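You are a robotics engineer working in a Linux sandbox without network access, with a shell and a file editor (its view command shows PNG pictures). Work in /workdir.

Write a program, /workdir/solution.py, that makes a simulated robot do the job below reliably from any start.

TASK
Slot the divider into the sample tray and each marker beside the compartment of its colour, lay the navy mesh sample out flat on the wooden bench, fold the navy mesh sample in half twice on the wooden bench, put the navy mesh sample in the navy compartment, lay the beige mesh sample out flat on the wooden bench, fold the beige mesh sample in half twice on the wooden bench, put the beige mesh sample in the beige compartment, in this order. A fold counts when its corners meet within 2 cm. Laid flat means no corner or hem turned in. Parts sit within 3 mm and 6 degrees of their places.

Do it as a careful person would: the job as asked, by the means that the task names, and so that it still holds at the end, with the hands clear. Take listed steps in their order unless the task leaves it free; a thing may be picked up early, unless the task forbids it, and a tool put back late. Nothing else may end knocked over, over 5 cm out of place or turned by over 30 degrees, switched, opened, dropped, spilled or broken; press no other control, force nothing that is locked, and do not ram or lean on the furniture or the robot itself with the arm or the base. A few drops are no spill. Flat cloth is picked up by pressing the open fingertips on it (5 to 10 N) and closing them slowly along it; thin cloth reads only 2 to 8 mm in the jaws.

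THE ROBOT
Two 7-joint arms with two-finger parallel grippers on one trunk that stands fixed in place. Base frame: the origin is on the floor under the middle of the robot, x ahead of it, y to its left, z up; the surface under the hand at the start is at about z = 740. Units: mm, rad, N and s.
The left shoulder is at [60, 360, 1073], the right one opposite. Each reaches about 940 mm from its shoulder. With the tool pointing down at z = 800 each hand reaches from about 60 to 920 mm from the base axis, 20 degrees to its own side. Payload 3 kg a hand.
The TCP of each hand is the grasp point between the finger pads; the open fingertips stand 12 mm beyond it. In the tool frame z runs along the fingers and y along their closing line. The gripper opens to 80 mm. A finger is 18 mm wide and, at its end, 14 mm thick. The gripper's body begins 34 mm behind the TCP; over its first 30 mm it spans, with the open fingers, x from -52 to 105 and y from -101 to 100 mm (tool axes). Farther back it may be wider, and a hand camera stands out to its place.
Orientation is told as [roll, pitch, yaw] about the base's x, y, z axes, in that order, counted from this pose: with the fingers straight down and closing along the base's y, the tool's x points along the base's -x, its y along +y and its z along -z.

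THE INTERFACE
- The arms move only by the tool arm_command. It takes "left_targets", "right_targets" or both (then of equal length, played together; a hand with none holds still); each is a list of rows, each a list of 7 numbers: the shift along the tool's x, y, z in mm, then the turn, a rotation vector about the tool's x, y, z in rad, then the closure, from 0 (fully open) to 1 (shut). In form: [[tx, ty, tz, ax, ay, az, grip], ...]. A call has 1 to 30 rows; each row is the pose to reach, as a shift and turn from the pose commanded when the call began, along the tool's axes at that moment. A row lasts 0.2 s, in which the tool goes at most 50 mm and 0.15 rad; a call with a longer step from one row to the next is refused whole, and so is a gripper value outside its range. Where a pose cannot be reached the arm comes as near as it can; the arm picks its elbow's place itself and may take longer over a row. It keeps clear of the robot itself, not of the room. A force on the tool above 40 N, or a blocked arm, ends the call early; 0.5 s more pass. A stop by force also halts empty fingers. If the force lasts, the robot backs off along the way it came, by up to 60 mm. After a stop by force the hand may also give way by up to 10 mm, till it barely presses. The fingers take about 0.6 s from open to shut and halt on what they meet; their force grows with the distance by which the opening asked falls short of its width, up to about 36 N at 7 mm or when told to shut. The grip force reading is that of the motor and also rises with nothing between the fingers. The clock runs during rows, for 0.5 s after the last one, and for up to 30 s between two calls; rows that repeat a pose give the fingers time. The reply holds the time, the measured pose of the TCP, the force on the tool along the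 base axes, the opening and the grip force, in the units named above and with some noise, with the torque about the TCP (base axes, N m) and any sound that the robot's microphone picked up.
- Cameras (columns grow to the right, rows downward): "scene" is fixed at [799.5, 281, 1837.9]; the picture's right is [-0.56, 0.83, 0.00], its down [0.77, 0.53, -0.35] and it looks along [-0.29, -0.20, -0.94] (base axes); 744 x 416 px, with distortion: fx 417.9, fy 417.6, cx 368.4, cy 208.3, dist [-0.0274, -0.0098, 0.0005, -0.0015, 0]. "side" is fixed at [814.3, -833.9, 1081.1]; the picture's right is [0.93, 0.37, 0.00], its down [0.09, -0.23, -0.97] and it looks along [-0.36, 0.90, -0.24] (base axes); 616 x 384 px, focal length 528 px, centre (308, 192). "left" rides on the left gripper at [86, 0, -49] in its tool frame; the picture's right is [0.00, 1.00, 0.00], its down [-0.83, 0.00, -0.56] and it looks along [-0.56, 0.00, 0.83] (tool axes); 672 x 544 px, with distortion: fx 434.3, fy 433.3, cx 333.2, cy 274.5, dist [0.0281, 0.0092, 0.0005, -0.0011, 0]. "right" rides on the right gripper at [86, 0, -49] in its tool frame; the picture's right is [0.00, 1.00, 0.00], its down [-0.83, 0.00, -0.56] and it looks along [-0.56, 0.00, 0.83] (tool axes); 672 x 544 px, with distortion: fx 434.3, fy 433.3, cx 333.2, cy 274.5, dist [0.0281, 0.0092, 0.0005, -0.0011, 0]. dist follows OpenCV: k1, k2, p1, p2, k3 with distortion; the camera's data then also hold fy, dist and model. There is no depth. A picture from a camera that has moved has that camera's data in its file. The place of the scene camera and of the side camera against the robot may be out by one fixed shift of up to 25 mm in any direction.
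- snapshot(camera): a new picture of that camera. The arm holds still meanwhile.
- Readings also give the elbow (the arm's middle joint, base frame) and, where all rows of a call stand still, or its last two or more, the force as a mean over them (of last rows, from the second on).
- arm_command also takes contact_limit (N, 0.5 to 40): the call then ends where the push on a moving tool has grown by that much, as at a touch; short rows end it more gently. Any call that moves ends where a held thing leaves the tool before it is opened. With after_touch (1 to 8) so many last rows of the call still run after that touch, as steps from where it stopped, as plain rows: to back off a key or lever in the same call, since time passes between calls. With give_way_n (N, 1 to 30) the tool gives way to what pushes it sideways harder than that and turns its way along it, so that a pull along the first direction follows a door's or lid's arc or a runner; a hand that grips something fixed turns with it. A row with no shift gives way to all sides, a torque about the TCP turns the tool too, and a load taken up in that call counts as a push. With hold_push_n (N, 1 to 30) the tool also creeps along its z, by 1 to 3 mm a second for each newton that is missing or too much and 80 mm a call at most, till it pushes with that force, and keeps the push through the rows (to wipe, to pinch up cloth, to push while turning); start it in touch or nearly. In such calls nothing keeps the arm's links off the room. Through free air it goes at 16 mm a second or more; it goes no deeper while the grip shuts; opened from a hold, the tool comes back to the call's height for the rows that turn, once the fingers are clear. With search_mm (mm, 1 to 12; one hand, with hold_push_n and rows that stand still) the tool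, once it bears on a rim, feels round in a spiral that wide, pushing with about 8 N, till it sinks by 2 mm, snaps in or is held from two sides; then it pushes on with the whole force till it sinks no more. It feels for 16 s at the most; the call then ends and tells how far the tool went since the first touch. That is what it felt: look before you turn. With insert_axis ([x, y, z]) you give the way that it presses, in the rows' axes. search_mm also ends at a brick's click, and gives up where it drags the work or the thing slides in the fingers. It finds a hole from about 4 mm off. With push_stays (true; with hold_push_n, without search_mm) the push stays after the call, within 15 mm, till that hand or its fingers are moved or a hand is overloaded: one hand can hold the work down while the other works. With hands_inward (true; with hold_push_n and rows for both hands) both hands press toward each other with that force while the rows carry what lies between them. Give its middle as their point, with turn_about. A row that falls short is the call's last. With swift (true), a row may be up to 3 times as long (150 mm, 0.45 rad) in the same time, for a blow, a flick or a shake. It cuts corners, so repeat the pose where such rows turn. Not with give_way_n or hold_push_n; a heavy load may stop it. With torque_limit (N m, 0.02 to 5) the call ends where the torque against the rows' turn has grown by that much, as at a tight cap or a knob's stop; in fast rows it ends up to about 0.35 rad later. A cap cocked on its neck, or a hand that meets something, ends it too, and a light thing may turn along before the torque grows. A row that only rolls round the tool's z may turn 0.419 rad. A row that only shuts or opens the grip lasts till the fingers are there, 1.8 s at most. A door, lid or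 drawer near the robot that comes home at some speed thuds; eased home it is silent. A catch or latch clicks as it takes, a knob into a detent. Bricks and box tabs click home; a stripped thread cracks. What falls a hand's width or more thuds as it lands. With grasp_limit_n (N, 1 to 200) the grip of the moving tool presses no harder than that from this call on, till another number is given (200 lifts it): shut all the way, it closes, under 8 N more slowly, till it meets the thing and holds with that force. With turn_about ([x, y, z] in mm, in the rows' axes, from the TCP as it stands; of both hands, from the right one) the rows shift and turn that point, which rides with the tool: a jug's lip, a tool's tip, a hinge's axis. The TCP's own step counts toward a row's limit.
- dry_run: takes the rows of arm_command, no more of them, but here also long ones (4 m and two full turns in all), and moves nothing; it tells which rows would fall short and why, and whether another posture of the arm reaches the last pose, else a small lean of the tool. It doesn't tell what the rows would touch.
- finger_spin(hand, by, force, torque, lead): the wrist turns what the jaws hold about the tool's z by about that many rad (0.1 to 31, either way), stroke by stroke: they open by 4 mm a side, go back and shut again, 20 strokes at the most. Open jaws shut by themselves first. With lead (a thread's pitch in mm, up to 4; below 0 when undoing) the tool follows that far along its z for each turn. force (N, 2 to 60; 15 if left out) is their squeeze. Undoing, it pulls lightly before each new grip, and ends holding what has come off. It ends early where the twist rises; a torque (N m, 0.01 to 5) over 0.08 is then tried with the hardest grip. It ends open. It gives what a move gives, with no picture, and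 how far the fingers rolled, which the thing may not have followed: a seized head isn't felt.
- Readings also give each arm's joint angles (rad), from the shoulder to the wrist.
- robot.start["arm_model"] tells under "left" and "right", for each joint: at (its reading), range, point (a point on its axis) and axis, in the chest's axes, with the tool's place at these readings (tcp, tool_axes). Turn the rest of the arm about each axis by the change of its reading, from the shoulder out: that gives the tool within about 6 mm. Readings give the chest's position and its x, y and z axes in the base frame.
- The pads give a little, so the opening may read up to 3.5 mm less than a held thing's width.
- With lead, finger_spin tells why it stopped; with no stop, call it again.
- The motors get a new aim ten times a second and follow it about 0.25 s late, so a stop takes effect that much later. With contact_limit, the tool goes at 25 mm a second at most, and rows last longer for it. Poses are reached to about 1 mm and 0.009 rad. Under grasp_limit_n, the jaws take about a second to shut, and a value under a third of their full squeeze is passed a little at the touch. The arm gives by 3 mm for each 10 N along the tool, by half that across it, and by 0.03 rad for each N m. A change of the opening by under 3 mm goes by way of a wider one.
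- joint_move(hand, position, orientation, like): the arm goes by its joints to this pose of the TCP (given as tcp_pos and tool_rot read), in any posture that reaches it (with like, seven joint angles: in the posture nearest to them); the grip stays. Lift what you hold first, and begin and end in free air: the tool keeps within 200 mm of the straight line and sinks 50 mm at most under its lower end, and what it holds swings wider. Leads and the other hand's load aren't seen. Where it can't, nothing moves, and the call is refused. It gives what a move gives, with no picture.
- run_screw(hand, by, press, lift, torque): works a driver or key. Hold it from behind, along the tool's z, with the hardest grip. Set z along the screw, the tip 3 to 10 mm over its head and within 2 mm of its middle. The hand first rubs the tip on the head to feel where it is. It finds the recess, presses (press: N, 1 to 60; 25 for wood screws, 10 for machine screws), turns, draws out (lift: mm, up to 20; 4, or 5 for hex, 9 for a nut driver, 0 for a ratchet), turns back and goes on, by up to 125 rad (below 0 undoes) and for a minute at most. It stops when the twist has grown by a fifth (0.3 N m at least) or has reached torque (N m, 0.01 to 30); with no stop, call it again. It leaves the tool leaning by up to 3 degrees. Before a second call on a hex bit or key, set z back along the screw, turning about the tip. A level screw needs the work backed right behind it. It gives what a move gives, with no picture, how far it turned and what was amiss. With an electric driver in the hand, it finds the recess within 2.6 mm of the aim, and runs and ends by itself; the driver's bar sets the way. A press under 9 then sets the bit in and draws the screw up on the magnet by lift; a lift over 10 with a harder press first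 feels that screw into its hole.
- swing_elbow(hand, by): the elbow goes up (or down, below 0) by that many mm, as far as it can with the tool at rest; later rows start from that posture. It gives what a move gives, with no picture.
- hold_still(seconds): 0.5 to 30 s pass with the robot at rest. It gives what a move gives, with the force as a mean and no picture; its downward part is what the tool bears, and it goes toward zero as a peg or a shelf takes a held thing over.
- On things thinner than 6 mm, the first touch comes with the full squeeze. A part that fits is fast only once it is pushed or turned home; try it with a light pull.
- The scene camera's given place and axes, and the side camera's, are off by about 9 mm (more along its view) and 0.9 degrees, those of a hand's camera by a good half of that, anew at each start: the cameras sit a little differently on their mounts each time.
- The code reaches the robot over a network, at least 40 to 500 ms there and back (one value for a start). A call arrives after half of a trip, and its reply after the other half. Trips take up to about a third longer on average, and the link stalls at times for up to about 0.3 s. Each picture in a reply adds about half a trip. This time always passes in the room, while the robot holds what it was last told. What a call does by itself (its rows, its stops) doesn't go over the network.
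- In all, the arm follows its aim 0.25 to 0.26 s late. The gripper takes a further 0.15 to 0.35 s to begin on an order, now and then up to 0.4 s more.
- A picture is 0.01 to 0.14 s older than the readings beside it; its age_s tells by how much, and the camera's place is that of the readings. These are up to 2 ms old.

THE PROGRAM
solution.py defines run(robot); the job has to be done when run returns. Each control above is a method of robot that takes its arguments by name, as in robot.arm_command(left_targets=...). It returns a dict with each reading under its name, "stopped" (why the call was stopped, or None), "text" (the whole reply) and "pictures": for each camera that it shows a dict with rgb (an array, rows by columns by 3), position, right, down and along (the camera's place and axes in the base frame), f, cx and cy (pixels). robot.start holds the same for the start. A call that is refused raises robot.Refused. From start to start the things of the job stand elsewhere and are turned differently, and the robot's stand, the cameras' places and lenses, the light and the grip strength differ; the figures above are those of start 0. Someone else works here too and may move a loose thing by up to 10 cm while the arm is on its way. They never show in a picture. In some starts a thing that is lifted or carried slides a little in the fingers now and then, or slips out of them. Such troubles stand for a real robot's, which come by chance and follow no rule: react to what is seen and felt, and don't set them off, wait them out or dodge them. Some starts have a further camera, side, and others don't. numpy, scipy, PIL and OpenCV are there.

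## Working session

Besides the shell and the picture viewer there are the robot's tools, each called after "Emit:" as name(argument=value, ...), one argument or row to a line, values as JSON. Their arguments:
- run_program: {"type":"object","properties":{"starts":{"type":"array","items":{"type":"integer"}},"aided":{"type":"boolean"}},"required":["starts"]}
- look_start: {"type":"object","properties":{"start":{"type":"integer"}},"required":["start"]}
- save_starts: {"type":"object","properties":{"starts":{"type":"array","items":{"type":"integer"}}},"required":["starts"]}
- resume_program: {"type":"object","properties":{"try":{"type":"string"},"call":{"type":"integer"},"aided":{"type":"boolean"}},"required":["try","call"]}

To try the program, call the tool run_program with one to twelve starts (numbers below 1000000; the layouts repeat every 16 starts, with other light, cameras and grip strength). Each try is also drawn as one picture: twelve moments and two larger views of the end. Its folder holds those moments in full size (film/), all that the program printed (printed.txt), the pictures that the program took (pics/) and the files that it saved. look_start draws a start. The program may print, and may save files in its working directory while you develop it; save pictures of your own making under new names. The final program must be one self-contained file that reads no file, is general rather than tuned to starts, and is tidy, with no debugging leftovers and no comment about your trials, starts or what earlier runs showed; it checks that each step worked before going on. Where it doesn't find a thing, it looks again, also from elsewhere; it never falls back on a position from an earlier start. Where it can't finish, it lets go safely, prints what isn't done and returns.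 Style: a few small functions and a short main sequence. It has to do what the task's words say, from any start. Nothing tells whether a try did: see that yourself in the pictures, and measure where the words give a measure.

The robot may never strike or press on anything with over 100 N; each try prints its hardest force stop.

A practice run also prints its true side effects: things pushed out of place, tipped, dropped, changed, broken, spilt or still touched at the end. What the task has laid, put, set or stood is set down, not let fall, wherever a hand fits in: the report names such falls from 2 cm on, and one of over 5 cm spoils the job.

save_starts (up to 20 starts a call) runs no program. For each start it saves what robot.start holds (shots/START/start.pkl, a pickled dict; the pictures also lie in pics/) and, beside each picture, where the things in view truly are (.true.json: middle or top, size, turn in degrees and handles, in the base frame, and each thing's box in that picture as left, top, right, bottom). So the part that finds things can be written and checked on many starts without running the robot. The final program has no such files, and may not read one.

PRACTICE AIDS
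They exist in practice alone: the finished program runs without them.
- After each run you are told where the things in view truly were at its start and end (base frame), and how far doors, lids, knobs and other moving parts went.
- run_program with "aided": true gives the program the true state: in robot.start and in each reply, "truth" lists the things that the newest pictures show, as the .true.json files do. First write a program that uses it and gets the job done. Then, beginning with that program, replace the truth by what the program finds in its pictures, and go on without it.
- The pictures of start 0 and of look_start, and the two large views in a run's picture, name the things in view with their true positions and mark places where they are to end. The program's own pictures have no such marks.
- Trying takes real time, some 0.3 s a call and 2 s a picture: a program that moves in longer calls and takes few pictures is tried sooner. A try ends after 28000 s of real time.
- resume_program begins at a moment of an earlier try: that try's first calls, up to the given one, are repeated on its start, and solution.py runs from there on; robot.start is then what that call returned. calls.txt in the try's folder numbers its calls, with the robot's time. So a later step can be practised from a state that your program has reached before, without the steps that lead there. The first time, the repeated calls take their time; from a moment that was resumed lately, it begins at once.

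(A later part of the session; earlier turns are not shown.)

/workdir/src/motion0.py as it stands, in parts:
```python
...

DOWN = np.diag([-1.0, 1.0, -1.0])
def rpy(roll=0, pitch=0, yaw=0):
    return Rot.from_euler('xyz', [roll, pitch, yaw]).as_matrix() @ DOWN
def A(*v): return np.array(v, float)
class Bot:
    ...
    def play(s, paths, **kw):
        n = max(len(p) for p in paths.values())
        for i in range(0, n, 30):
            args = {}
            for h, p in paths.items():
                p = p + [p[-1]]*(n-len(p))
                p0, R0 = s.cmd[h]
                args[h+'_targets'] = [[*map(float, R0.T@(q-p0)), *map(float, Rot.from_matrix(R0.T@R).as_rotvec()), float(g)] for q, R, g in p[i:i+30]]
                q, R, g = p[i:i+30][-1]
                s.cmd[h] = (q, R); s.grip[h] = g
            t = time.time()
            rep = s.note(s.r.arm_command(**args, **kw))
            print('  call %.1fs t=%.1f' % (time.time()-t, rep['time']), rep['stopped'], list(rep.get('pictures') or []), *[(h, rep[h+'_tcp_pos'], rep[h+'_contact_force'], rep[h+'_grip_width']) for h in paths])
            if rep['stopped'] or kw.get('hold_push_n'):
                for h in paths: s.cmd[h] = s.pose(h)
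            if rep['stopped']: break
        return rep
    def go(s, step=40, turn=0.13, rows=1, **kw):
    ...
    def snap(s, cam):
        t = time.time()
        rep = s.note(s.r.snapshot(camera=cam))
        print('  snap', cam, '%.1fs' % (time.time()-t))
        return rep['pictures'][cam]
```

```bash
cd /workdir; ls runs/003_start1 runs/003_start1/*/; head -c 3500 runs/003_start1/printed.txt; cat runs/003_start1/calls.txt | cut -c1-150
cat > mont.py <<'EOF'
import sys,cv2,numpy as np,glob
# mont.py out cols width files...
out,cols,w=sys.argv[1],int(sys.argv[2]),int(sys.argv[3]); fs=sys.argv[4:]
ims=[]
for f in fs:
    im=cv2.imread(f); im=cv2.resize(im,(w,int(w*im.shape[0]/im.shape[1])),interpolation=cv2.INTER_AREA)
    cv2.putText(im,f.split('/')[-1][:-4][-22:],(4,14),0,0.5,(0,0,255),1); ims.append(im)
rows=[]
for i in range(0,len(ims),cols):
    r=ims[i:i+cols]; h=max(x.shape[0] for x in r); c=np.zeros((h,w*cols,3),np.uint8)
    for j,x in enumerate(r): c[:x.shape[0],j*w:(j+1)*w]=x
    rows.append(c)
cv2.imwrite(out,np.vstack(rows))
EOF
python3 mont.py v/a.png 3 600 $(ls runs/003_start1/pics/*.png | grep -v 000_)
```

```text
runs/003_start1:
calls.txt
film
film.png
pics
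printed.txt
solution.py

runs/003_start1/film/:
00_0s.png
01_6s.png
02_6s.png
03_12s.png
04_12s.png
05_17s.png
06_17s.png
07_22s.png
08_22s.png
09_23s.png
10_23s.png
11_23s.png

runs/003_start1/pics/:
000_left.json
000_left.png
000_right.json
000_right.png
000_scene.json
000_scene.png
000_side.json
000_side.png
002_right.json
002_right.png
004_right.json
004_right.png
007_right.json
007_right.png
010_left.json
010_left.png
014_left.json
014_left.png
017_left.json
017_left.png
019_left.json
019_left.png
020_side.json
020_side.png
023_left.json
023_left.png
024_side.json
024_side.png
025_scene.json
025_scene.png
/workdir/runs/003_start1 ['.link', 'solution.py', 'printed.txt', 'pics']
<class 'list'> [{'name': 'tray divider', 'centre': [813.0, -100.0, 767.0], 'size': [231.0, 8.0, 36.0], 'yaw': -90.0, 'tilt': 0, 'foot_top_z': [749.0, 785.0]}, {'name': 'navy marker', 'centre': [663.0, -133.0, 761.0], 'size': [50.0, 14.0, 42.0], 'yaw': 16.0, 'tilt': 0, 'foot_top_z': [740.0, 782.0]}, {'name': 'beige
  call 2.1s t=2.2 None [] ('right', [633.5, -450.2, 985.4], [-0.3, 0.4, 1.0], 80.2)
time: 2.2
left_tcp_pos: [525.0, 126.9, 1053.0]
left_tool_rot: [0.0, 0.0, 0.0]
left_contact_force: [-0.8, 0.0, 0.1]
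left_torque: [-0.03, -0.01, 0.01]
left_grip_width: 80.2
left_gripper_force: 0.0
left_joint angles: [0.363, -0.063, 0.101, 2.19, 0.007, 1.012, 0.461]
left_elbow: [115.9, 327.5, 1390.6]
right_tcp_pos: [633.5, -450.2, 985.4]
right_tool_rot: [0.003, 0.593, 0.003]
right_contact_force: [-0.3, 0.4, 1.0]
right_torque: [-0.06, -0.05, 0.01]
right_grip_width: 80.2
right_gripper_force: 0.0
right_joint angles: [-0.045, 0.572, -0.108, 1.442, -0.026, 1.719, -0.154]
right_elbow: [298.4, -381.6, 1296.7]
right joints allow a turn about the tool's z of: [2.793, -3.665]
chest position: [-0.0, 0.2, 1073.2]
chest axes: [[1.0, 0.0, 0.0002], [0.0, 1.0, -0.0002], [-0.0002, 0.0002, 1.0]]
{'stopped': None, 'text': '..', 'time': 2.2, 'left_tcp_pos': [525.0, 126.9, 1053.0], 'left_tool_rot': [0.0, 0.0, 0.0], 'left_contact_force': [-0.8, 0.0, 0.1], 'left_torque': [-0.03, -0.01, 0.01], 'left_grip_width': 80.2, 'left_gripper_force': 0.0, 'left_joint angles': [0.363, -0.063, 0.101, 2.19, 0.007, 1.012, 0.461], 'left_elbow': [115.9, 327.5, 1390.6], 'right_tcp_pos': [633.5, -450.2, 985.4], 'right_tool_rot': [0.003, 0.593, 0.003], 'right_contact_force': [-0.3, 0.4, 1.0], 'right_torque': [-0.06, -0.05, 0.01], 'right_grip_width': 80.2, 'right_gripper_force': 0.0, 'right_joint angles': [-0.045, 0.572, -0.108, 1.442, -0.026, 1.719, -0.154], 'right_elbow': [298.4, -381.6, 1296.7], "right joints allow a turn about the tool's z of": [2.793, -3.665], 'chest position': [-0.0, 0.2, 1073.2], 'chest axes': [[1.0, 0.0, 0.0002], [0.0, 1.0, -0.0002], [-0.0002, 0.0002, 1.0]], 'truth': '..', 'pictures': '..'}
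taken ['stopped', 'text', 'taken', 'truth', 'pictures']
  call 1.5s t=3.9 None [] ('right', [633.0, -564.5, 865.2], [-1.0, 0.2, 0.2], 80.2)
  snap right 1.5s
  call 1.9s t=6.0 None [] ('right', [632.4, -320.3, 864.8], [-0.2, -0.5, -0.1], 80.2)
  snap right 1.8s
  call 1.5s t=7.7 None [] ('right', [602.6, -451.1, 1005.6], [0.3, 0.5, -0.8], 80.2)
  call 1.9s t=9.7 None [] ('left', [447.1, 104.5, 823.5], [-0.2, -1.1, 0.8], 48.2)
  snap left 1.5s
  call 1.0s t=10.8 None [] ('left', [446.6, 104.4, 762.3], [0.8, 0.2, -0.7], 48.2)
  call 3.4s t=12.1 stopped in row 4 (left hand): the force on the tool changed by as much as was asked; the commanded pose now lies on the row's line, as far along as the tool got [] ('left', [447.2, 104.0, 755.8], [-0.2, 0.2, 0.4], 48.2)
time: 12.1
left_tcp_pos: [447.2, 104.0, 755.8]
left_tool_rot: [-0.002, 0.002, 0.004]
left_contact_force: [-0.2, 0.2, 0.4]
left_torque: [0.04, -0.02, -0.01]
left_grip_width: 48.2
left_gripper_force: 0.2
left_joint angles: [0.478, 0.459, 0.077, 2.466, -0.147, 0.22, 0.695]
left_elbow: [247.3, 255.2, 1322.2]
right_tcp_pos: [602.4, -451.0, 1005.7]
right_tool_rot: [-0.002, 0.0, 0.002]
right_contact_force: [-0.5, -0.4, 0.4]
right_torque: [-0.03, -0.01, 0.05]
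right_grip_width: 80.2
right_gripper_force: 0.1
right_joint angles: [-0.052, 0.08, -0.115, 2.147, 0.009, 1 2.2 s arm_command
2 2.3 s snapshot
3 3.9 s arm_command
4 4.0 s snapshot
5 6.0 s arm_command
6 6.1 s snapshot
7 7.7 s arm_command
8 9.7 s arm_command
9 9.8 s snapshot
10 10.8 s arm_command
11 12.1 s arm_command
12 12.2 s snapshot
13 17.2 s arm_command
14 17.3 s snapshot
15 18.7 s arm_command
16 18.8 s snapshot
17 18.9 s snapshot
18 22.4 s arm_command
19 22.4 s snapshot
20 22.6 s snapshot
21 22.9 s snapshot
```

View /workdir/v/a.png

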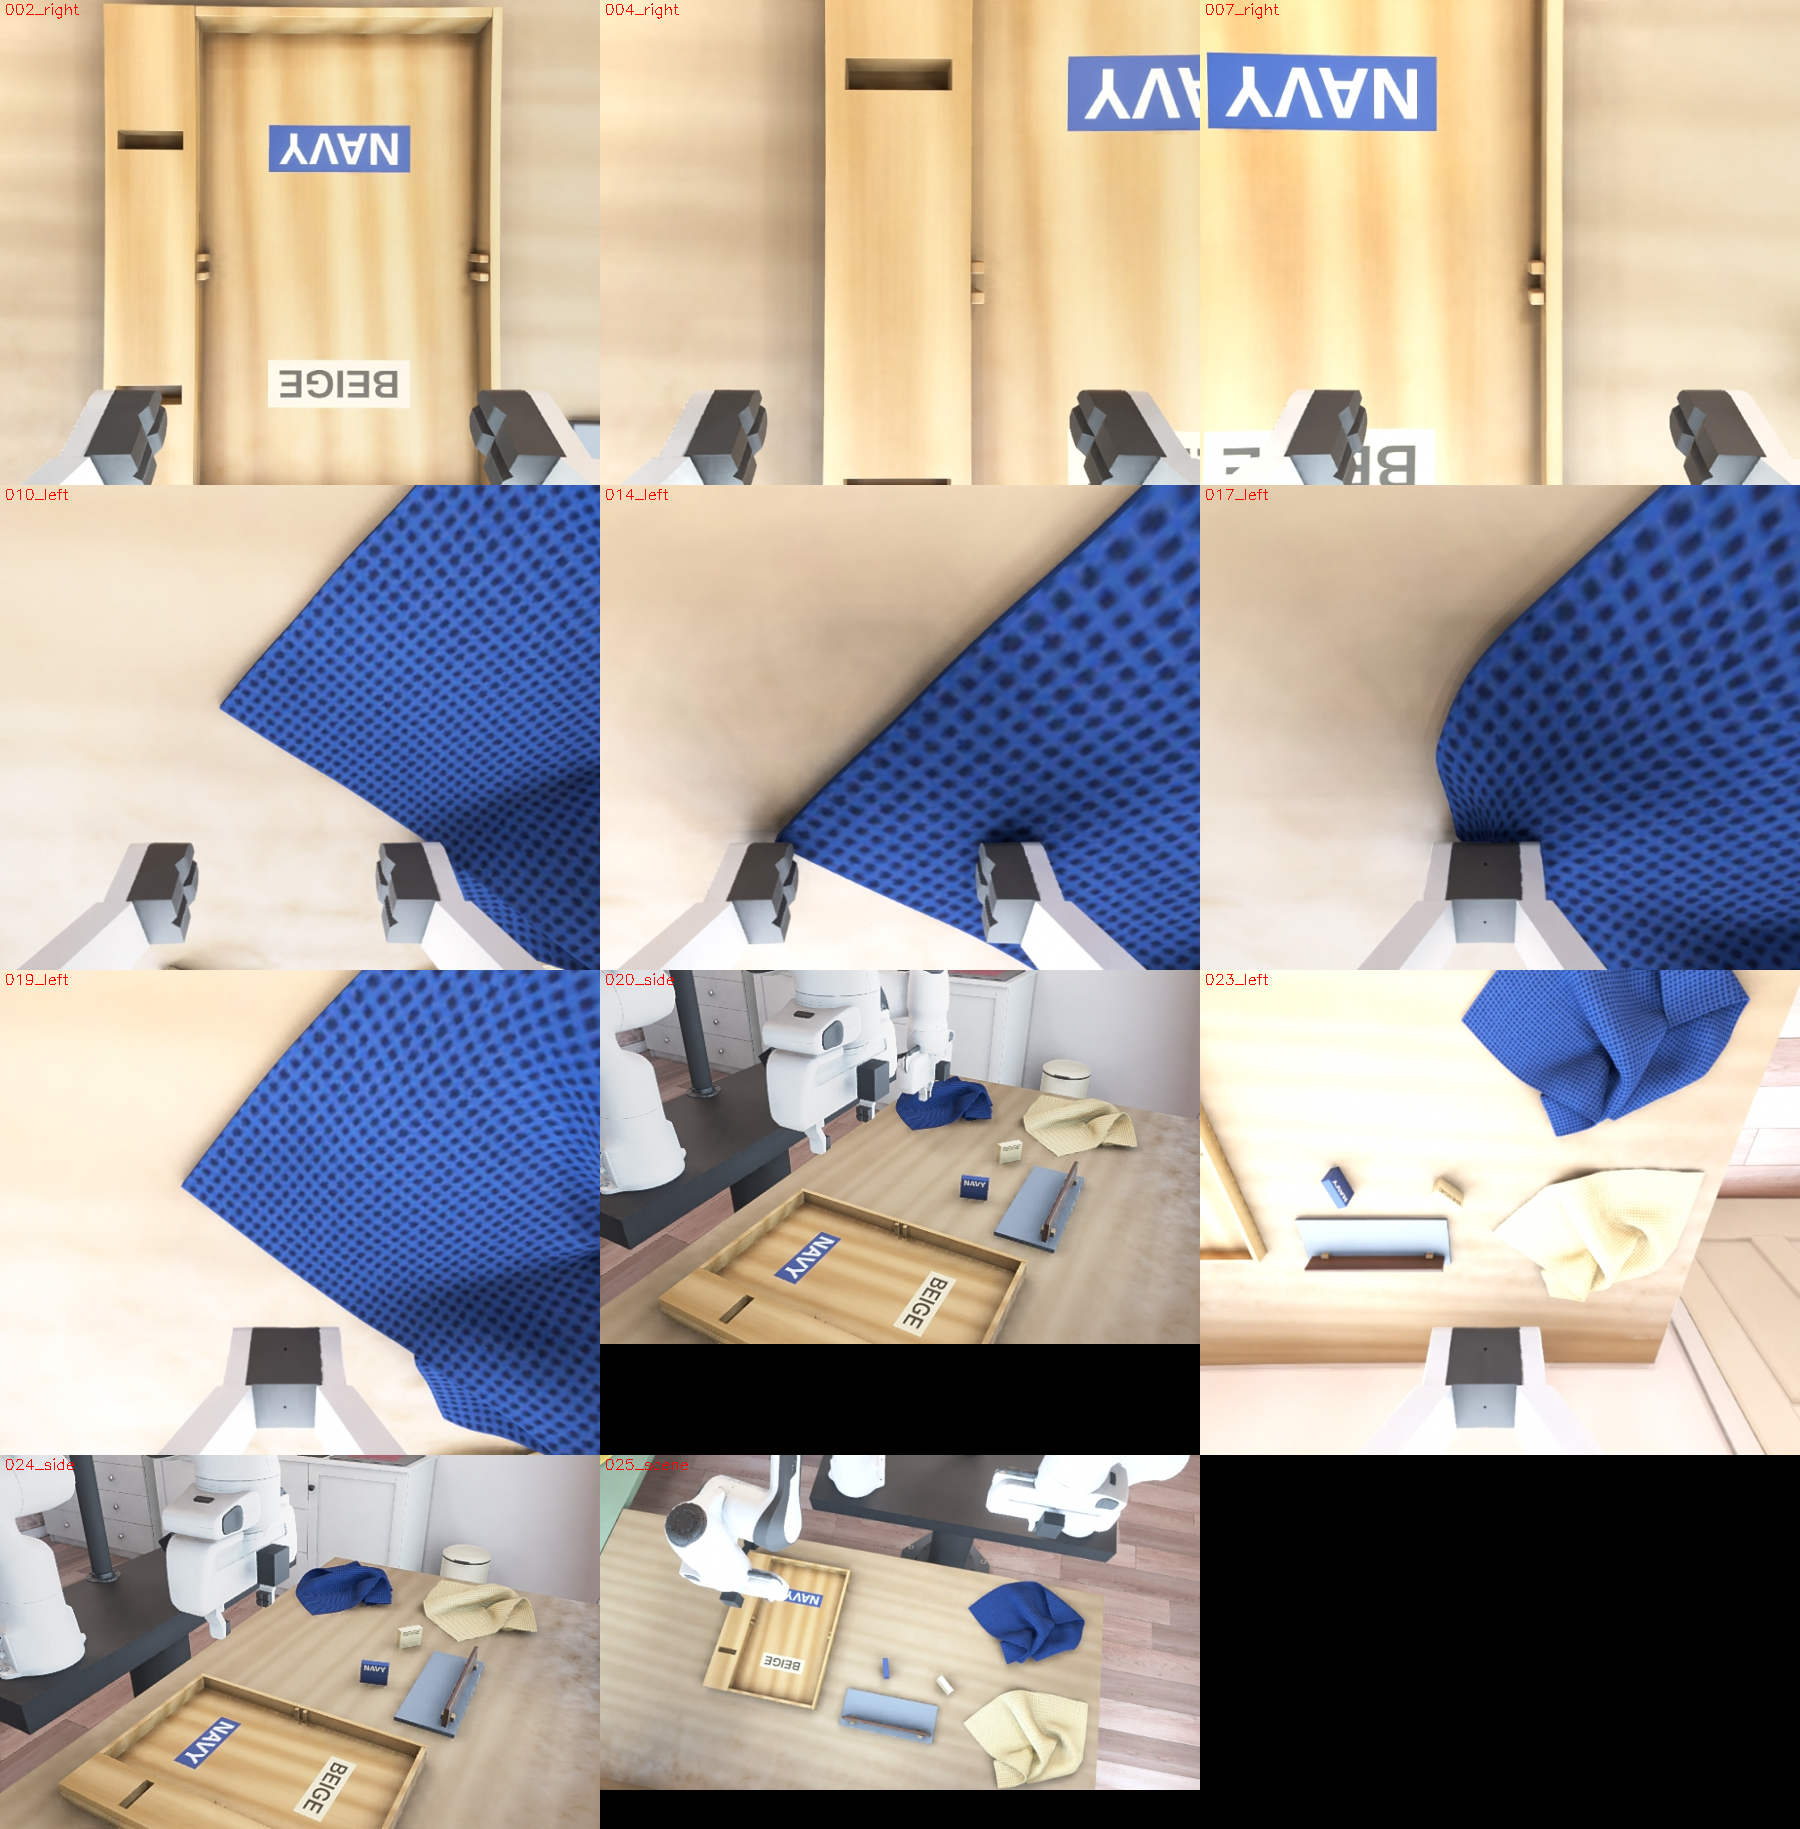

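```bash
cd /workdir; sed -i "s/print('  call %.1fs t=%.1f' % (time.time()-t, rep\['time'\]), rep\['stopped'\], list(rep.get('pictures') or \[\]), /print('  call %.1fs t=%.1f' % (time.time()-t, rep['time']), (rep['stopped'] or '')[:30], /; s/print('  snap', cam, '%.1fs' % (time.time()-t))/pass/" src/motion0.py
cat >> src/motion0.py <<'EOF'
def startno():
    import os
    return int(os.getcwd().split('start')[-1].split('_')[0])
def pinch(b, spec, push=7, rows=6, z=742):
    # spec: hand -> (xy, R, opening)
    b.go(**{h: (A(p[0], p[1], z+60), R, 1-w/80) for h, (p, R, w) in spec.items()})
    b.go(**{h: (A(p[0], p[1], z+15),) for h, (p, R, w) in spec.items()}, step=25)
    b.go(**{h: (None,) for h in spec}, rows=3, hold_push_n=push)
    return b.go(**{h: (None, None, 1.0) for h in spec}, rows=rows, hold_push_n=push)
def show(b, name):
    t = b.truth[name+' mesh sample']; c = np.array(t['corners'])
    print(name, c.tolist(), 'top', t['top_z'], 'sides', [round(np.linalg.norm(c[i]-c[(i+1)%4])) for i in range(4)])
EOF
cat > exp/e2.py <<'EOF'
def run(robot):
    b = Bot(robot); n = startno(); t0=time.time(); print(t0)
    T = b.truth
    b.go(right=(A(450,-500,1050),))
    c = A(*T['navy mesh sample']['corners'][1])
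    # diagonal of that corner points about +y
    if n == 1: p, R, w = c+A(0,45,0), rpy(0,0,0), 36      # along the diagonal
    if n == 2: p, R, w = c+A(0,42,0), rpy(0,0,np.pi/2), 36  # across the diagonal
    if n == 4: p, R, w = c+A(0,38,0), rpy(0,0,0), 24
    pinch(b, {'left': (p, R, w)})
    b.snap('left')
    b.go(left=(p+A(0,0,80),), step=20); b.snap('left')
    b.go(left=(p+A(0,0,560),), step=35); b.snap('left'); b.snap('side'); b.snap('scene'); show(b, 'navy')
    b.go(left=[(p+A(50,230,480),),(p+A(50,130,250),),(p+A(50,-170,30),)], step=35);  b.snap('side'); show(b, 'navy')
    b.go(left=(None,None,0.4), rows=3)
    b.go(left=(p+A(0,0,330),rpy(0,0.5,0))); b.snap('left'); b.snap('side'); b.snap('scene'); show(b, 'navy'); print(time.time())
EOF
cat src/motion0.py exp/e2.py > solution.py
```

```text
(no output)
```

Emit:
run_program(
  starts=[1,2,4],
  aided=true,
)

```text
start 1: the program ran to its end; ended at 25 s after 19 calls; force stops 0; side effects: none; picture: runs/004_start1/film.png
truly, at the start (base frame, mm): tray divider middle [813.0, -100.0, 767.0], turned -90.0 degrees; navy marker middle [663.0, -133.0, 761.0], turned 16.0 degrees; beige marker middle [677.0, 32.0, 761.0], turned -131.0 degrees; navy mesh sample middle [456.0, 257.0, 756.0]; wooden bench top [723.0, -310.0, 740.0], turned -90.0 degrees; navy compartment top [503.0, -419.0, 746.0], turned -90.0 degrees; beige mesh sample middle [781.0, 281.0, 756.0]; beige compartment top [703.0, -419.0, 746.0], turned -90.0 degrees; sample tray middle [603.0, -450.0, 755.0], turned -90.0 degrees
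truly, at the end (base frame, mm): tray divider middle [813.0, -100.0, 767.0], turned -90.0 degrees; navy marker middle [663.0, -133.0, 761.0], turned 16.0 degrees; beige marker middle [677.0, 32.0, 761.0], turned -131.0 degrees; navy mesh sample middle [456.0, 252.0, 756.0]; wooden bench top [723.0, -310.0, 740.0], turned -90.0 degrees; navy compartment top [503.0, -419.0, 746.0], turned -90.0 degrees; beige mesh sample middle [781.0, 281.0, 756.0]; beige compartment top [703.0, -419.0, 746.0], turned -90.0 degrees; sample tray middle [603.0, -450.0, 755.0], turned -90.0 degrees
1797870989.6944678
  call 1.9s t=2.0  ('right', [450.0, -501.2, 1050.7], [-0.3, 0.3, 0.7], 80.2)
  call 1.8s t=4.0  ('left', [441.7, 120.2, 801.2], [-0.3, 0.4, 0.5], 35.9)
  call 1.6s t=5.0  ('left', [441.5, 119.4, 757.3], [-0.5, -0.7, -0.3], 35.9)
  call 3.8s t=6.2  ('left', [442.0, 119.6, 755.7], [-2.2, 0.5, 6.7], 35.9)
  call 12.7s t=9.2  ('left', [442.3, 119.1, 755.7], [-1.5, -1.7, 7.8], 0.1)
  call 4.6s t=10.7  ('left', [440.6, 120.1, 819.2], [0.1, -0.7, -0.7], 0.1)
  call 3.4s t=14.3  ('left', [441.2, 117.5, 1299.9], [0.1, -0.4, 0.2], 0.1)
navy [[317.0, 239.0, 752.0], [438.0, 67.0, 742.0], [583.0, 192.0, 754.0], [432.0, 401.0, 743.0]] top 804.0 sides [211, 192, 258, 199]
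  call 6.7s t=20.7  ('left', [491.3, -50.8, 767.5], [0.3, 0.7, 0.0], 0.1)
navy [[317.0, 239.0, 752.0], [438.0, 67.0, 742.0], [583.0, 192.0, 754.0], [432.0, 401.0, 743.0]] top 804.0 sides [211, 192, 258, 199]
  call 1.4s t=22.4  ('left', [492.0, -50.3, 767.5], [-0.9, 0.5, -0.3], 48.0)
  call 2.4s t=24.8  ('left', [441.6, 117.8, 1068.5], [0.0, 0.7, -1.0], 48.0)
navy [[317.0, 239.0, 752.0], [438.0, 67.0, 742.0], [583.0, 192.0, 754.0], [432.0, 401.0, 743.0]] top 804.0 sides [211, 192, 258, 199]
1797871045.738545

start 2: the program ran to its end; ended at 27 s after 19 calls; force stops 0; side effects: none; picture: runs/004_start2/film.png
truly, at the start (base frame, mm): tray divider middle [770.0, 3.0, 767.0], turned -87.0 degrees; navy marker middle [647.0, -62.0, 761.0], turned 11.0 degrees; beige marker middle [587.0, 71.0, 761.0], turned -93.0 degrees; navy mesh sample middle [406.0, 357.0, 756.0]; wooden bench top [673.0, -210.0, 740.0], turned -90.0 degrees; navy compartment top [453.0, -319.0, 746.0], turned -90.0 degrees; beige mesh sample middle [731.0, 338.0, 757.0]; beige compartment top [653.0, -319.0, 746.0], turned -90.0 degrees; sample tray middle [553.0, -350.0, 755.0], turned -90.0 degrees; divider rest middle [740.0, 1.0, 749.0], turned -87.0 degrees
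truly, at the end (base frame, mm): tray divider middle [770.0, 3.0, 767.0], turned -87.0 degrees; navy marker middle [647.0, -62.0, 761.0], turned 11.0 degrees; beige marker middle [587.0, 71.0, 761.0], turned -93.0 degrees; navy mesh sample middle [458.0, 251.0, 754.0]; wooden bench top [673.0, -210.0, 740.0], turned -90.0 degrees; navy compartment top [453.0, -319.0, 746.0], turned -90.0 degrees; beige mesh sample middle [731.0, 338.0, 757.0]; beige compartment top [653.0, -319.0, 746.0], turned -90.0 degrees; sample tray middle [553.0, -350.0, 755.0], turned -90.0 degrees
1797870990.311068
  call 2.5s t=2.9  ('right', [450.9, -498.8, 1050.8], [-0.4, -0.1, -0.3], 79.8)
  call 3.0s t=6.1  ('left', [392.9, 216.7, 800.6], [0.3, 0.2, 0.9], 36.0)
  call 2.8s t=7.2  ('left', [393.0, 216.5, 756.6], [0.2, 0.4, 0.1], 36.0)
  call 4.1s t=8.4  ('left', [392.9, 216.4, 755.7], [0.9, -0.4, 0.9], 36.0)
  call 13.1s t=10.8  ('left', [393.0, 216.2, 755.3], [-1.2, 0.4, 8.1], 2.4)
  call 7.9s t=12.3  ('left', [392.4, 216.6, 820.2], [0.4, -0.2, 0.4], 2.6)
  call 21.4s t=15.8  ('left', [393.0, 218.0, 1302.0], [0.2, 0.6, 0.2], 2.6)
navy [[345.0, 117.0, 962.0], [411.0, 144.0, 945.0], [435.0, 313.0, 933.0], [378.0, 304.0, 901.0]] top 1312.0 sides [73, 171, 66, 199]
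  call 31.5s t=22.3  ('left', [442.1, 47.3, 769.5], [0.3, 0.1, -0.6], 2.6)
navy [[401.0, 490.0, 746.0], [446.0, 8.0, 758.0], [446.0, 8.0, 758.0], [436.0, 465.0, 747.0]] top 779.0 sides [484, 0, 457, 43]
  call 5.7s t=23.9  ('left', [442.3, 47.5, 769.7], [-0.9, -0.5, -0.5], 47.5)
  call 3.9s t=27.0  ('left', [390.3, 217.7, 1070.5], [0.2, 0.2, -0.1], 47.5)
navy [[401.0, 490.0, 746.0], [439.0, 9.0, 751.0], [439.0, 9.0, 751.0], [436.0, 466.0, 747.0]] top 780.0 sides [483, 0, 457, 42]
1797871105.7196183

start 4: the program ran to its end; ended at 28 s after 19 calls; force stops 0; side effects: none; picture: runs/004_start4/film.png
truly, at the start (base frame, mm): tray divider middle [813.0, 0.0, 767.0], turned -90.0 degrees; navy marker middle [742.0, -107.0, 770.0], turned -40.0 degrees; beige marker middle [674.0, 43.0, 761.0], turned 44.0 degrees; navy mesh sample middle [456.0, 357.0, 756.0]; wooden bench top [723.0, -210.0, 740.0], turned -90.0 degrees; navy compartment top [503.0, -319.0, 746.0], turned -90.0 degrees; beige mesh sample middle [779.0, 360.0, 756.0]; beige compartment top [703.0, -319.0, 746.0], turned -90.0 degrees; sample tray middle [603.0, -350.0, 755.0], turned -90.0 degrees; divider rest middle [783.0, 0.0, 749.0], turned -90.0 degrees
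truly, at the end (base frame, mm): tray divider middle [813.0, 0.0, 767.0], turned -90.0 degrees; navy marker middle [742.0, -107.0, 770.0], turned -40.0 degrees; beige marker middle [674.0, 43.0, 761.0], turned 44.0 degrees; navy mesh sample middle [456.0, 353.0, 756.0]; wooden bench top [723.0, -210.0, 740.0], turned -90.0 degrees; navy compartment top [503.0, -319.0, 746.0], turned -90.0 degrees; beige mesh sample middle [779.0, 360.0, 756.0]; beige compartment top [703.0, -319.0, 746.0], turned -90.0 degrees; sample tray middle [603.0, -350.0, 755.0], turned -90.0 degrees
1797870990.7481215
  call 2.6s t=3.0  ('right', [449.9, -500.3, 1050.6], [0.7, -0.7, 0.7], 80.2)
  call 1.7s t=4.8  ('left', [443.2, 210.1, 802.7], [-0.3, 0.8, 0.0], 24.4)
  call 1.6s t=5.9  ('left', [441.6, 211.2, 757.2], [-0.5, 0.0, -0.1], 24.4)
  call 7.2s t=7.7  ('left', [442.4, 211.0, 755.5], [-0.9, -0.7, 5.4], 23.0)
  call 12.5s t=10.8  ('left', [442.3, 210.9, 755.6], [0.4, 0.3, 4.7], 0.0)
  call 5.0s t=12.5  ('left', [441.8, 213.7, 818.2], [1.5, 0.3, 1.1], 0.0)
  call 3.8s t=16.2  ('left', [441.4, 215.2, 1299.4], [-0.7, -0.2, 0.1], 0.0)
navy [[317.0, 339.0, 752.0], [441.0, 173.0, 742.0], [583.0, 292.0, 754.0], [432.0, 501.0, 743.0]] top 804.0 sides [207, 186, 258, 199]
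  call 5.9s t=23.1  ('left', [491.3, 43.6, 768.9], [-0.6, -1.0, -1.2], 0.0)
navy [[317.0, 339.0, 752.0], [441.0, 173.0, 742.0], [583.0, 292.0, 754.0], [432.0, 501.0, 743.0]] top 804.0 sides [207, 186, 258, 199]
  call 1.5s t=24.8  ('left', [491.5, 43.8, 769.3], [1.0, -0.3, -0.3], 48.2)
  call 2.7s t=27.3  ('left', [443.0, 216.2, 1069.6], [0.5, 0.0, -0.7], 48.2)
navy [[317.0, 339.0, 752.0], [441.0, 173.0, 742.0], [583.0, 292.0, 754.0], [432.0, 501.0, 743.0]] top 804.0 sides [207, 186, 258, 199]
1797871052.6126447
```

```bash
cd /workdir; for r in $(ls -d runs/* | tail -3); do echo $r; cat $r/printed.txt; done; python3 mont.py v/a.png 5 400 $(for r in $(ls -d runs/* | tail -3); do ls $r/pics/*.png | grep -v 000_ | sed -n '1,4p;6,7p;8p;9p'; ls $r/film/* | sed -n '6p;7p'; done)
```

```text
runs/004_start1
1797870989.6944678
  call 1.9s t=2.0  ('right', [450.0, -501.2, 1050.7], [-0.3, 0.3, 0.7], 80.2)
  call 1.8s t=4.0  ('left', [441.7, 120.2, 801.2], [-0.3, 0.4, 0.5], 35.9)
  call 1.6s t=5.0  ('left', [441.5, 119.4, 757.3], [-0.5, -0.7, -0.3], 35.9)
  call 3.8s t=6.2  ('left', [442.0, 119.6, 755.7], [-2.2, 0.5, 6.7], 35.9)
  call 12.7s t=9.2  ('left', [442.3, 119.1, 755.7], [-1.5, -1.7, 7.8], 0.1)
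  call 4.6s t=10.7  ('left', [440.6, 120.1, 819.2], [0.1, -0.7, -0.7], 0.1)
  call 3.4s t=14.3  ('left', [441.2, 117.5, 1299.9], [0.1, -0.4, 0.2], 0.1)
navy [[317.0, 239.0, 752.0], [438.0, 67.0, 742.0], [583.0, 192.0, 754.0], [432.0, 401.0, 743.0]] top 804.0 sides [211, 192, 258, 199]
  call 6.7s t=20.7  ('left', [491.3, -50.8, 767.5], [0.3, 0.7, 0.0], 0.1)
navy [[317.0, 239.0, 752.0], [438.0, 67.0, 742.0], [583.0, 192.0, 754.0], [432.0, 401.0, 743.0]] top 804.0 sides [211, 192, 258, 199]
  call 1.4s t=22.4  ('left', [492.0, -50.3, 767.5], [-0.9, 0.5, -0.3], 48.0)
  call 2.4s t=24.8  ('left', [441.6, 117.8, 1068.5], [0.0, 0.7, -1.0], 48.0)
navy [[317.0, 239.0, 752.0], [438.0, 67.0, 742.0], [583.0, 192.0, 754.0], [432.0, 401.0, 743.0]] top 804.0 sides [211, 192, 258, 199]
1797871045.738545
runs/004_start2
1797870990.311068
  call 2.5s t=2.9  ('right', [450.9, -498.8, 1050.8], [-0.4, -0.1, -0.3], 79.8)
  call 3.0s t=6.1  ('left', [392.9, 216.7, 800.6], [0.3, 0.2, 0.9], 36.0)
  call 2.8s t=7.2  ('left', [393.0, 216.5, 756.6], [0.2, 0.4, 0.1], 36.0)
  call 4.1s t=8.4  ('left', [392.9, 216.4, 755.7], [0.9, -0.4, 0.9], 36.0)
  call 13.1s t=10.8  ('left', [393.0, 216.2, 755.3], [-1.2, 0.4, 8.1], 2.4)
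  call 7.9s t=12.3  ('left', [392.4, 216.6, 820.2], [0.4, -0.2, 0.4], 2.6)
  call 21.4s t=15.8  ('left', [393.0, 218.0, 1302.0], [0.2, 0.6, 0.2], 2.6)
navy [[345.0, 117.0, 962.0], [411.0, 144.0, 945.0], [435.0, 313.0, 933.0], [378.0, 304.0, 901.0]] top 1312.0 sides [73, 171, 66, 199]
  call 31.5s t=22.3  ('left', [442.1, 47.3, 769.5], [0.3, 0.1, -0.6], 2.6)
navy [[401.0, 490.0, 746.0], [446.0, 8.0, 758.0], [446.0, 8.0, 758.0], [436.0, 465.0, 747.0]] top 779.0 sides [484, 0, 457, 43]
  call 5.7s t=23.9  ('left', [442.3, 47.5, 769.7], [-0.9, -0.5, -0.5], 47.5)
  call 3.9s t=27.0  ('left', [390.3, 217.7, 1070.5], [0.2, 0.2, -0.1], 47.5)
navy [[401.0, 490.0, 746.0], [439.0, 9.0, 751.0], [439.0, 9.0, 751.0], [436.0, 466.0, 747.0]] top 780.0 sides [483, 0, 457, 42]
1797871105.7196183
runs/004_start4
1797870990.7481215
  call 2.6s t=3.0  ('right', [449.9, -500.3, 1050.6], [0.7, -0.7, 0.7], 80.2)
  call 1.7s t=4.8  ('left', [443.2, 210.1, 802.7], [-0.3, 0.8, 0.0], 24.4)
  call 1.6s t=5.9  ('left', [441.6, 211.2, 757.2], [-0.5, 0.0, -0.1], 24.4)
  call 7.2s t=7.7  ('left', [442.4, 211.0, 755.5], [-0.9, -0.7, 5.4], 23.0)
  call 12.5s t=10.8  ('left', [442.3, 210.9, 755.6], [0.4, 0.3, 4.7], 0.0)
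  call 5.0s t=12.5  ('left', [441.8, 213.7, 818.2], [1.5, 0.3, 1.1], 0.0)
  call 3.8s t=16.2  ('left', [441.4, 215.2, 1299.4], [-0.7, -0.2, 0.1], 0.0)
navy [[317.0, 339.0, 752.0], [441.0, 173.0, 742.0], [583.0, 292.0, 754.0], [432.0, 501.0, 743.0]] top 804.0 sides [207, 186, 258, 199]
  call 5.9s t=23.1  ('left', [491.3, 43.6, 768.9], [-0.6, -1.0, -1.2], 0.0)
navy [[317.0, 339.0, 752.0], [441.0, 173.0, 742.0], [583.0, 292.0, 754.0], [432.0, 501.0, 743.0]] top 804.0 sides [207, 186, 258, 199]
  call 1.5s t=24.8  ('left', [491.5, 43.8, 769.3], [1.0, -0.3, -0.3], 48.2)
  call 2.7s t=27.3  ('left', [443.0, 216.2, 1069.6], [0.5, 0.0, -0.7], 48.2)
navy [[317.0, 339.0, 752.0], [441.0, 173.0, 742.0], [583.0, 292.0, 754.0], [432.0, 501.0, 743.0]] top 804.0 sides [207, 186, 258, 199]
1797871052.6126447
```

View /workdir/v/a.png

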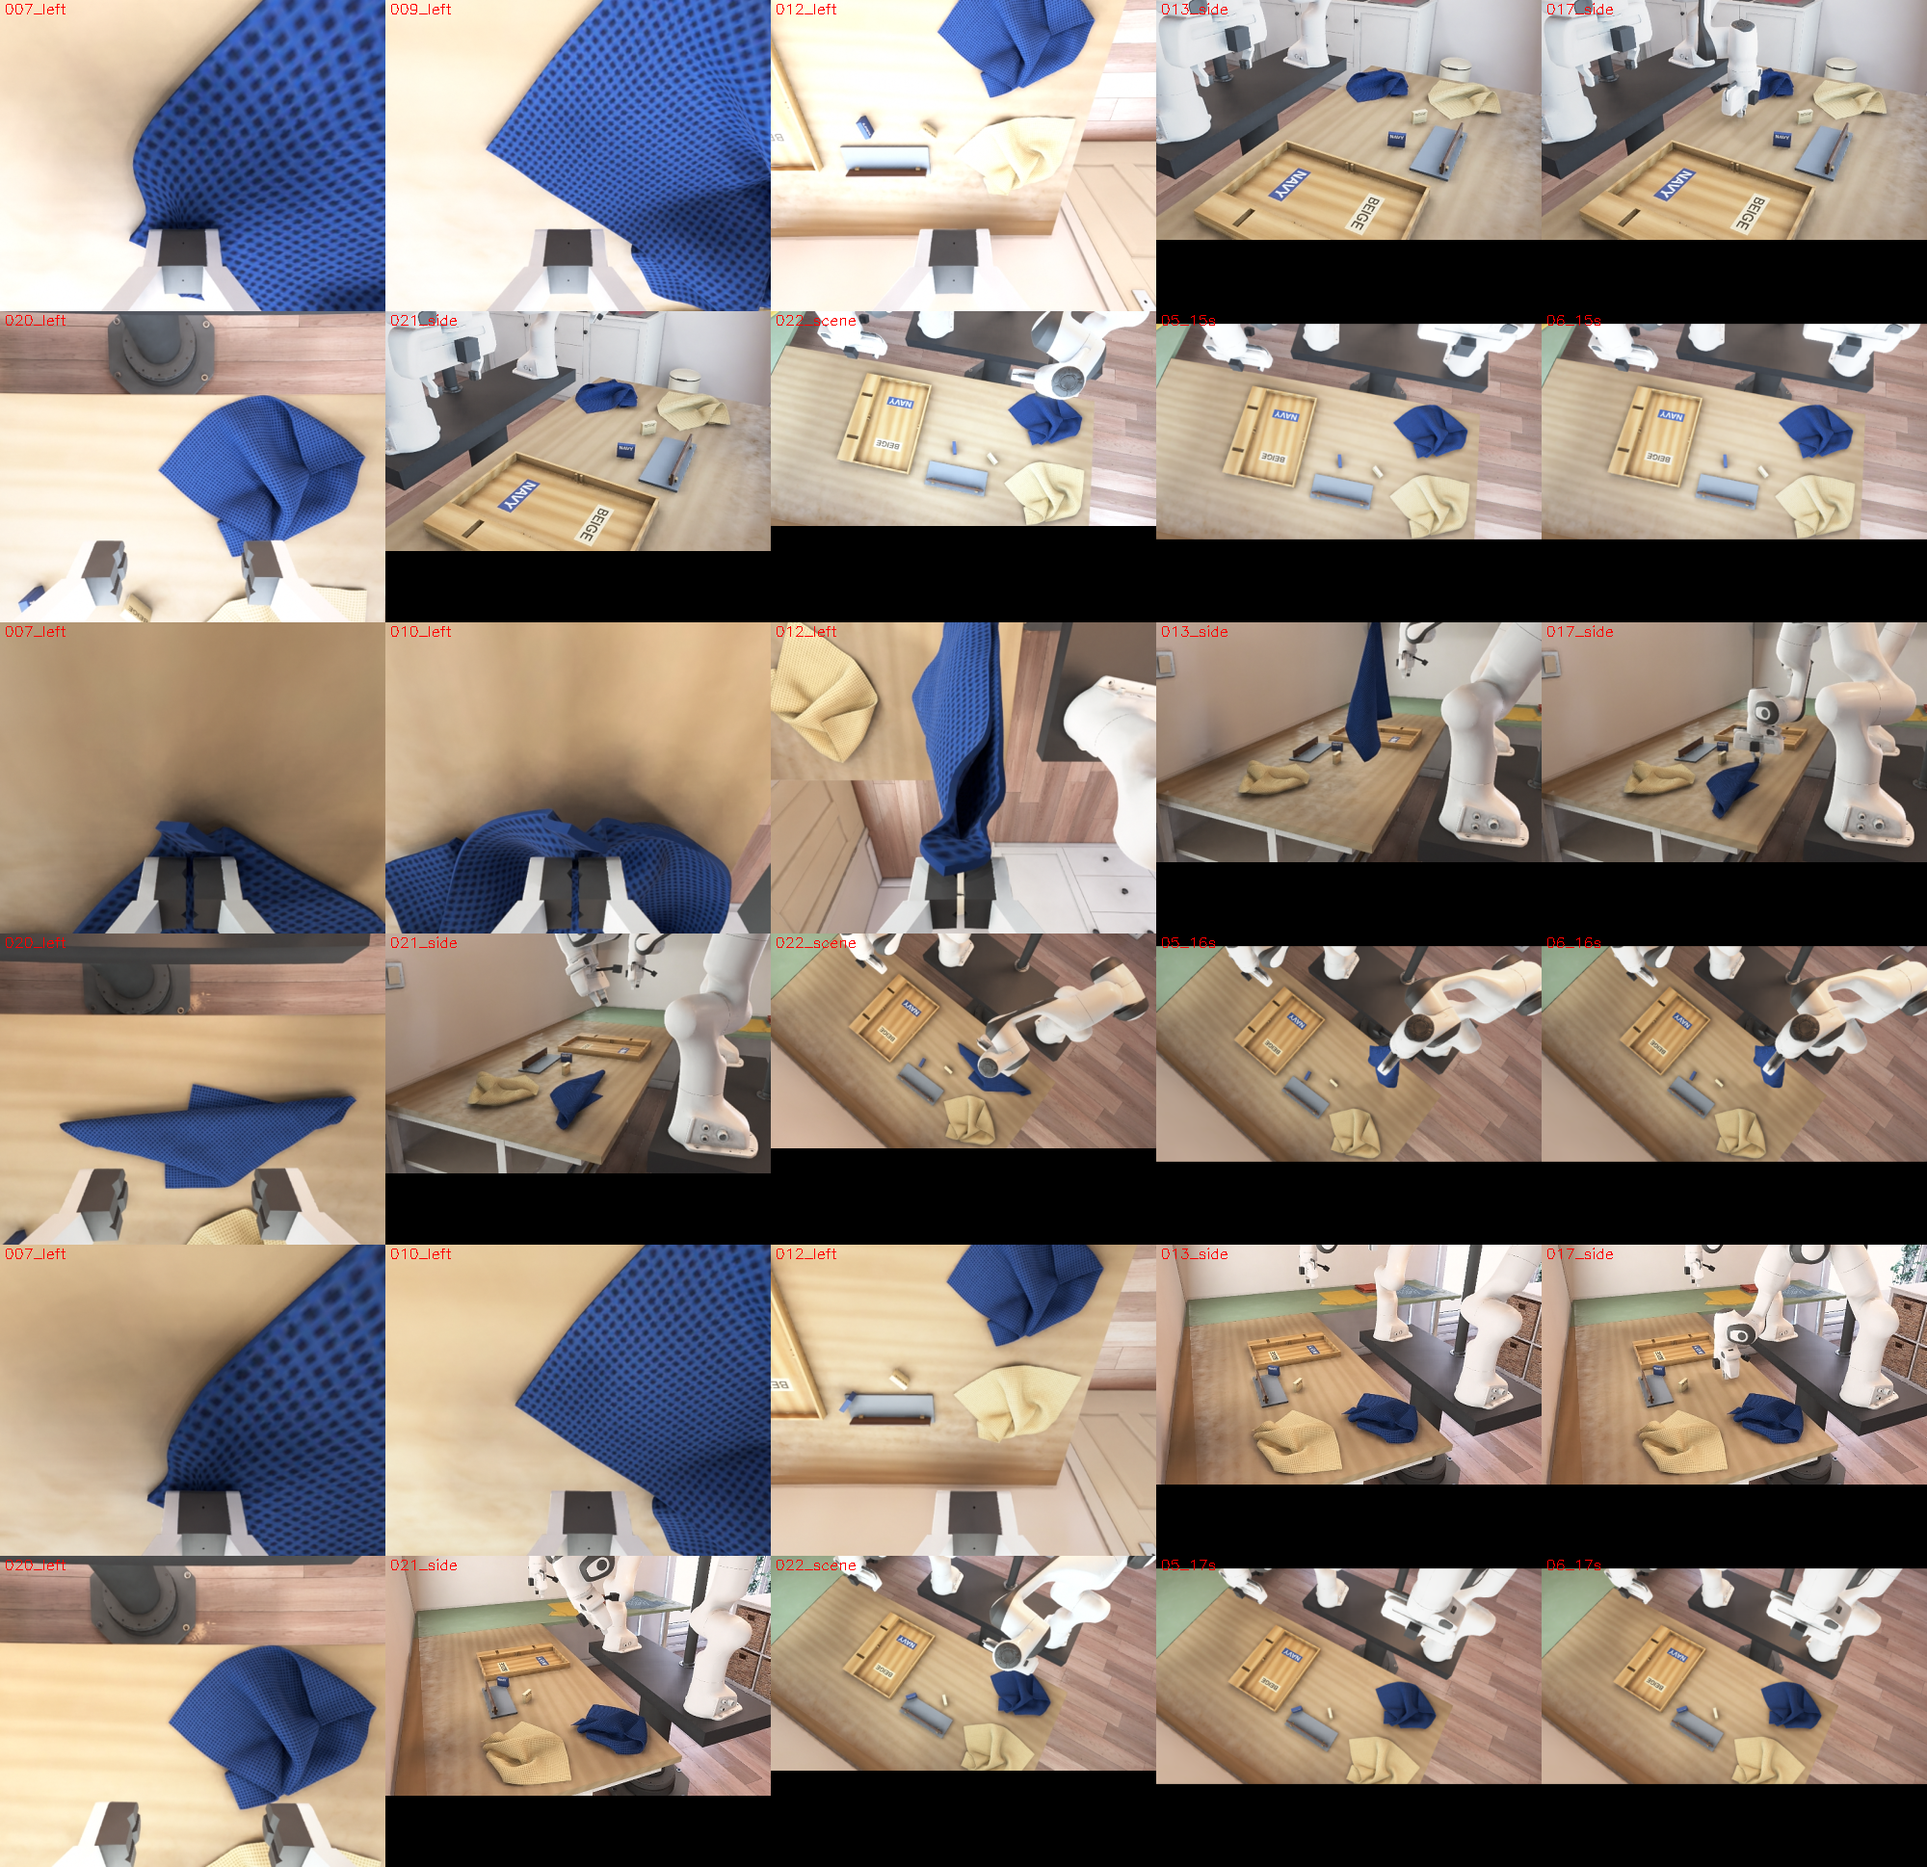

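```bash
cd /workdir
python3 - <<'EOF'
s=open('/workdir/src/motion0.py').read()
s=s.replace("DOWN = np.diag","def log(*a):\n    with open('log.txt','a') as f: print(*a, file=f)\nDOWN = np.diag",1)
s=s.replace("print('  call","log('  call").replace("print(name, c","log(name, c")
open('/workdir/src/motion0.py','w').write(s)
EOF
cat > exp/e3.py <<'EOF'
def run(robot):
    b = Bot(robot); n = startno(); t0=time.time(); log(t0)
    T = b.truth
    b.go(right=(A(450,-500,1050),))
    k = [1,2,3,4,5,6,7,8,9,10,11,12].index(n)
    w, push, rows = [(36,7,6),(50,7,6),(64,7,6),(36,10,15),(50,10,15),(64,10,15),(36,5,15),(50,5,15),(26,10,15),(36,15,15),(50,15,15),(50,7,25)][k]
    for j,(ang, inset) in enumerate([(90, 22+w/2),(45, 32+w*0.65),(0, 28+w/2),(90,40+w/2)]):
        c = A(*T['navy mesh sample']['corners'][1])
        p = c+A(0,inset,0); R = rpy(0,0,np.radians(ang))
        r = pinch(b, {'left': (p, R, w)}, push=push, rows=rows)
        w0 = r['left_grip_width']
        r = b.go(left=(p+A(0,0,55),), step=20); b.snap('left')
        log('RES', (w,push,rows), ang, inset, w0, r['left_grip_width'])
        b.go(left=(p+A(0,0,18),), step=20)
        b.go(left=(None,None,1-w/80), rows=3)
        b.go(left=(p+A(0,0,120),rpy())); b.snap('left')
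    log(time.time()-t0)
EOF
cat src/motion0.py exp/e3.py > solution.py
```

```text
(no output)
```

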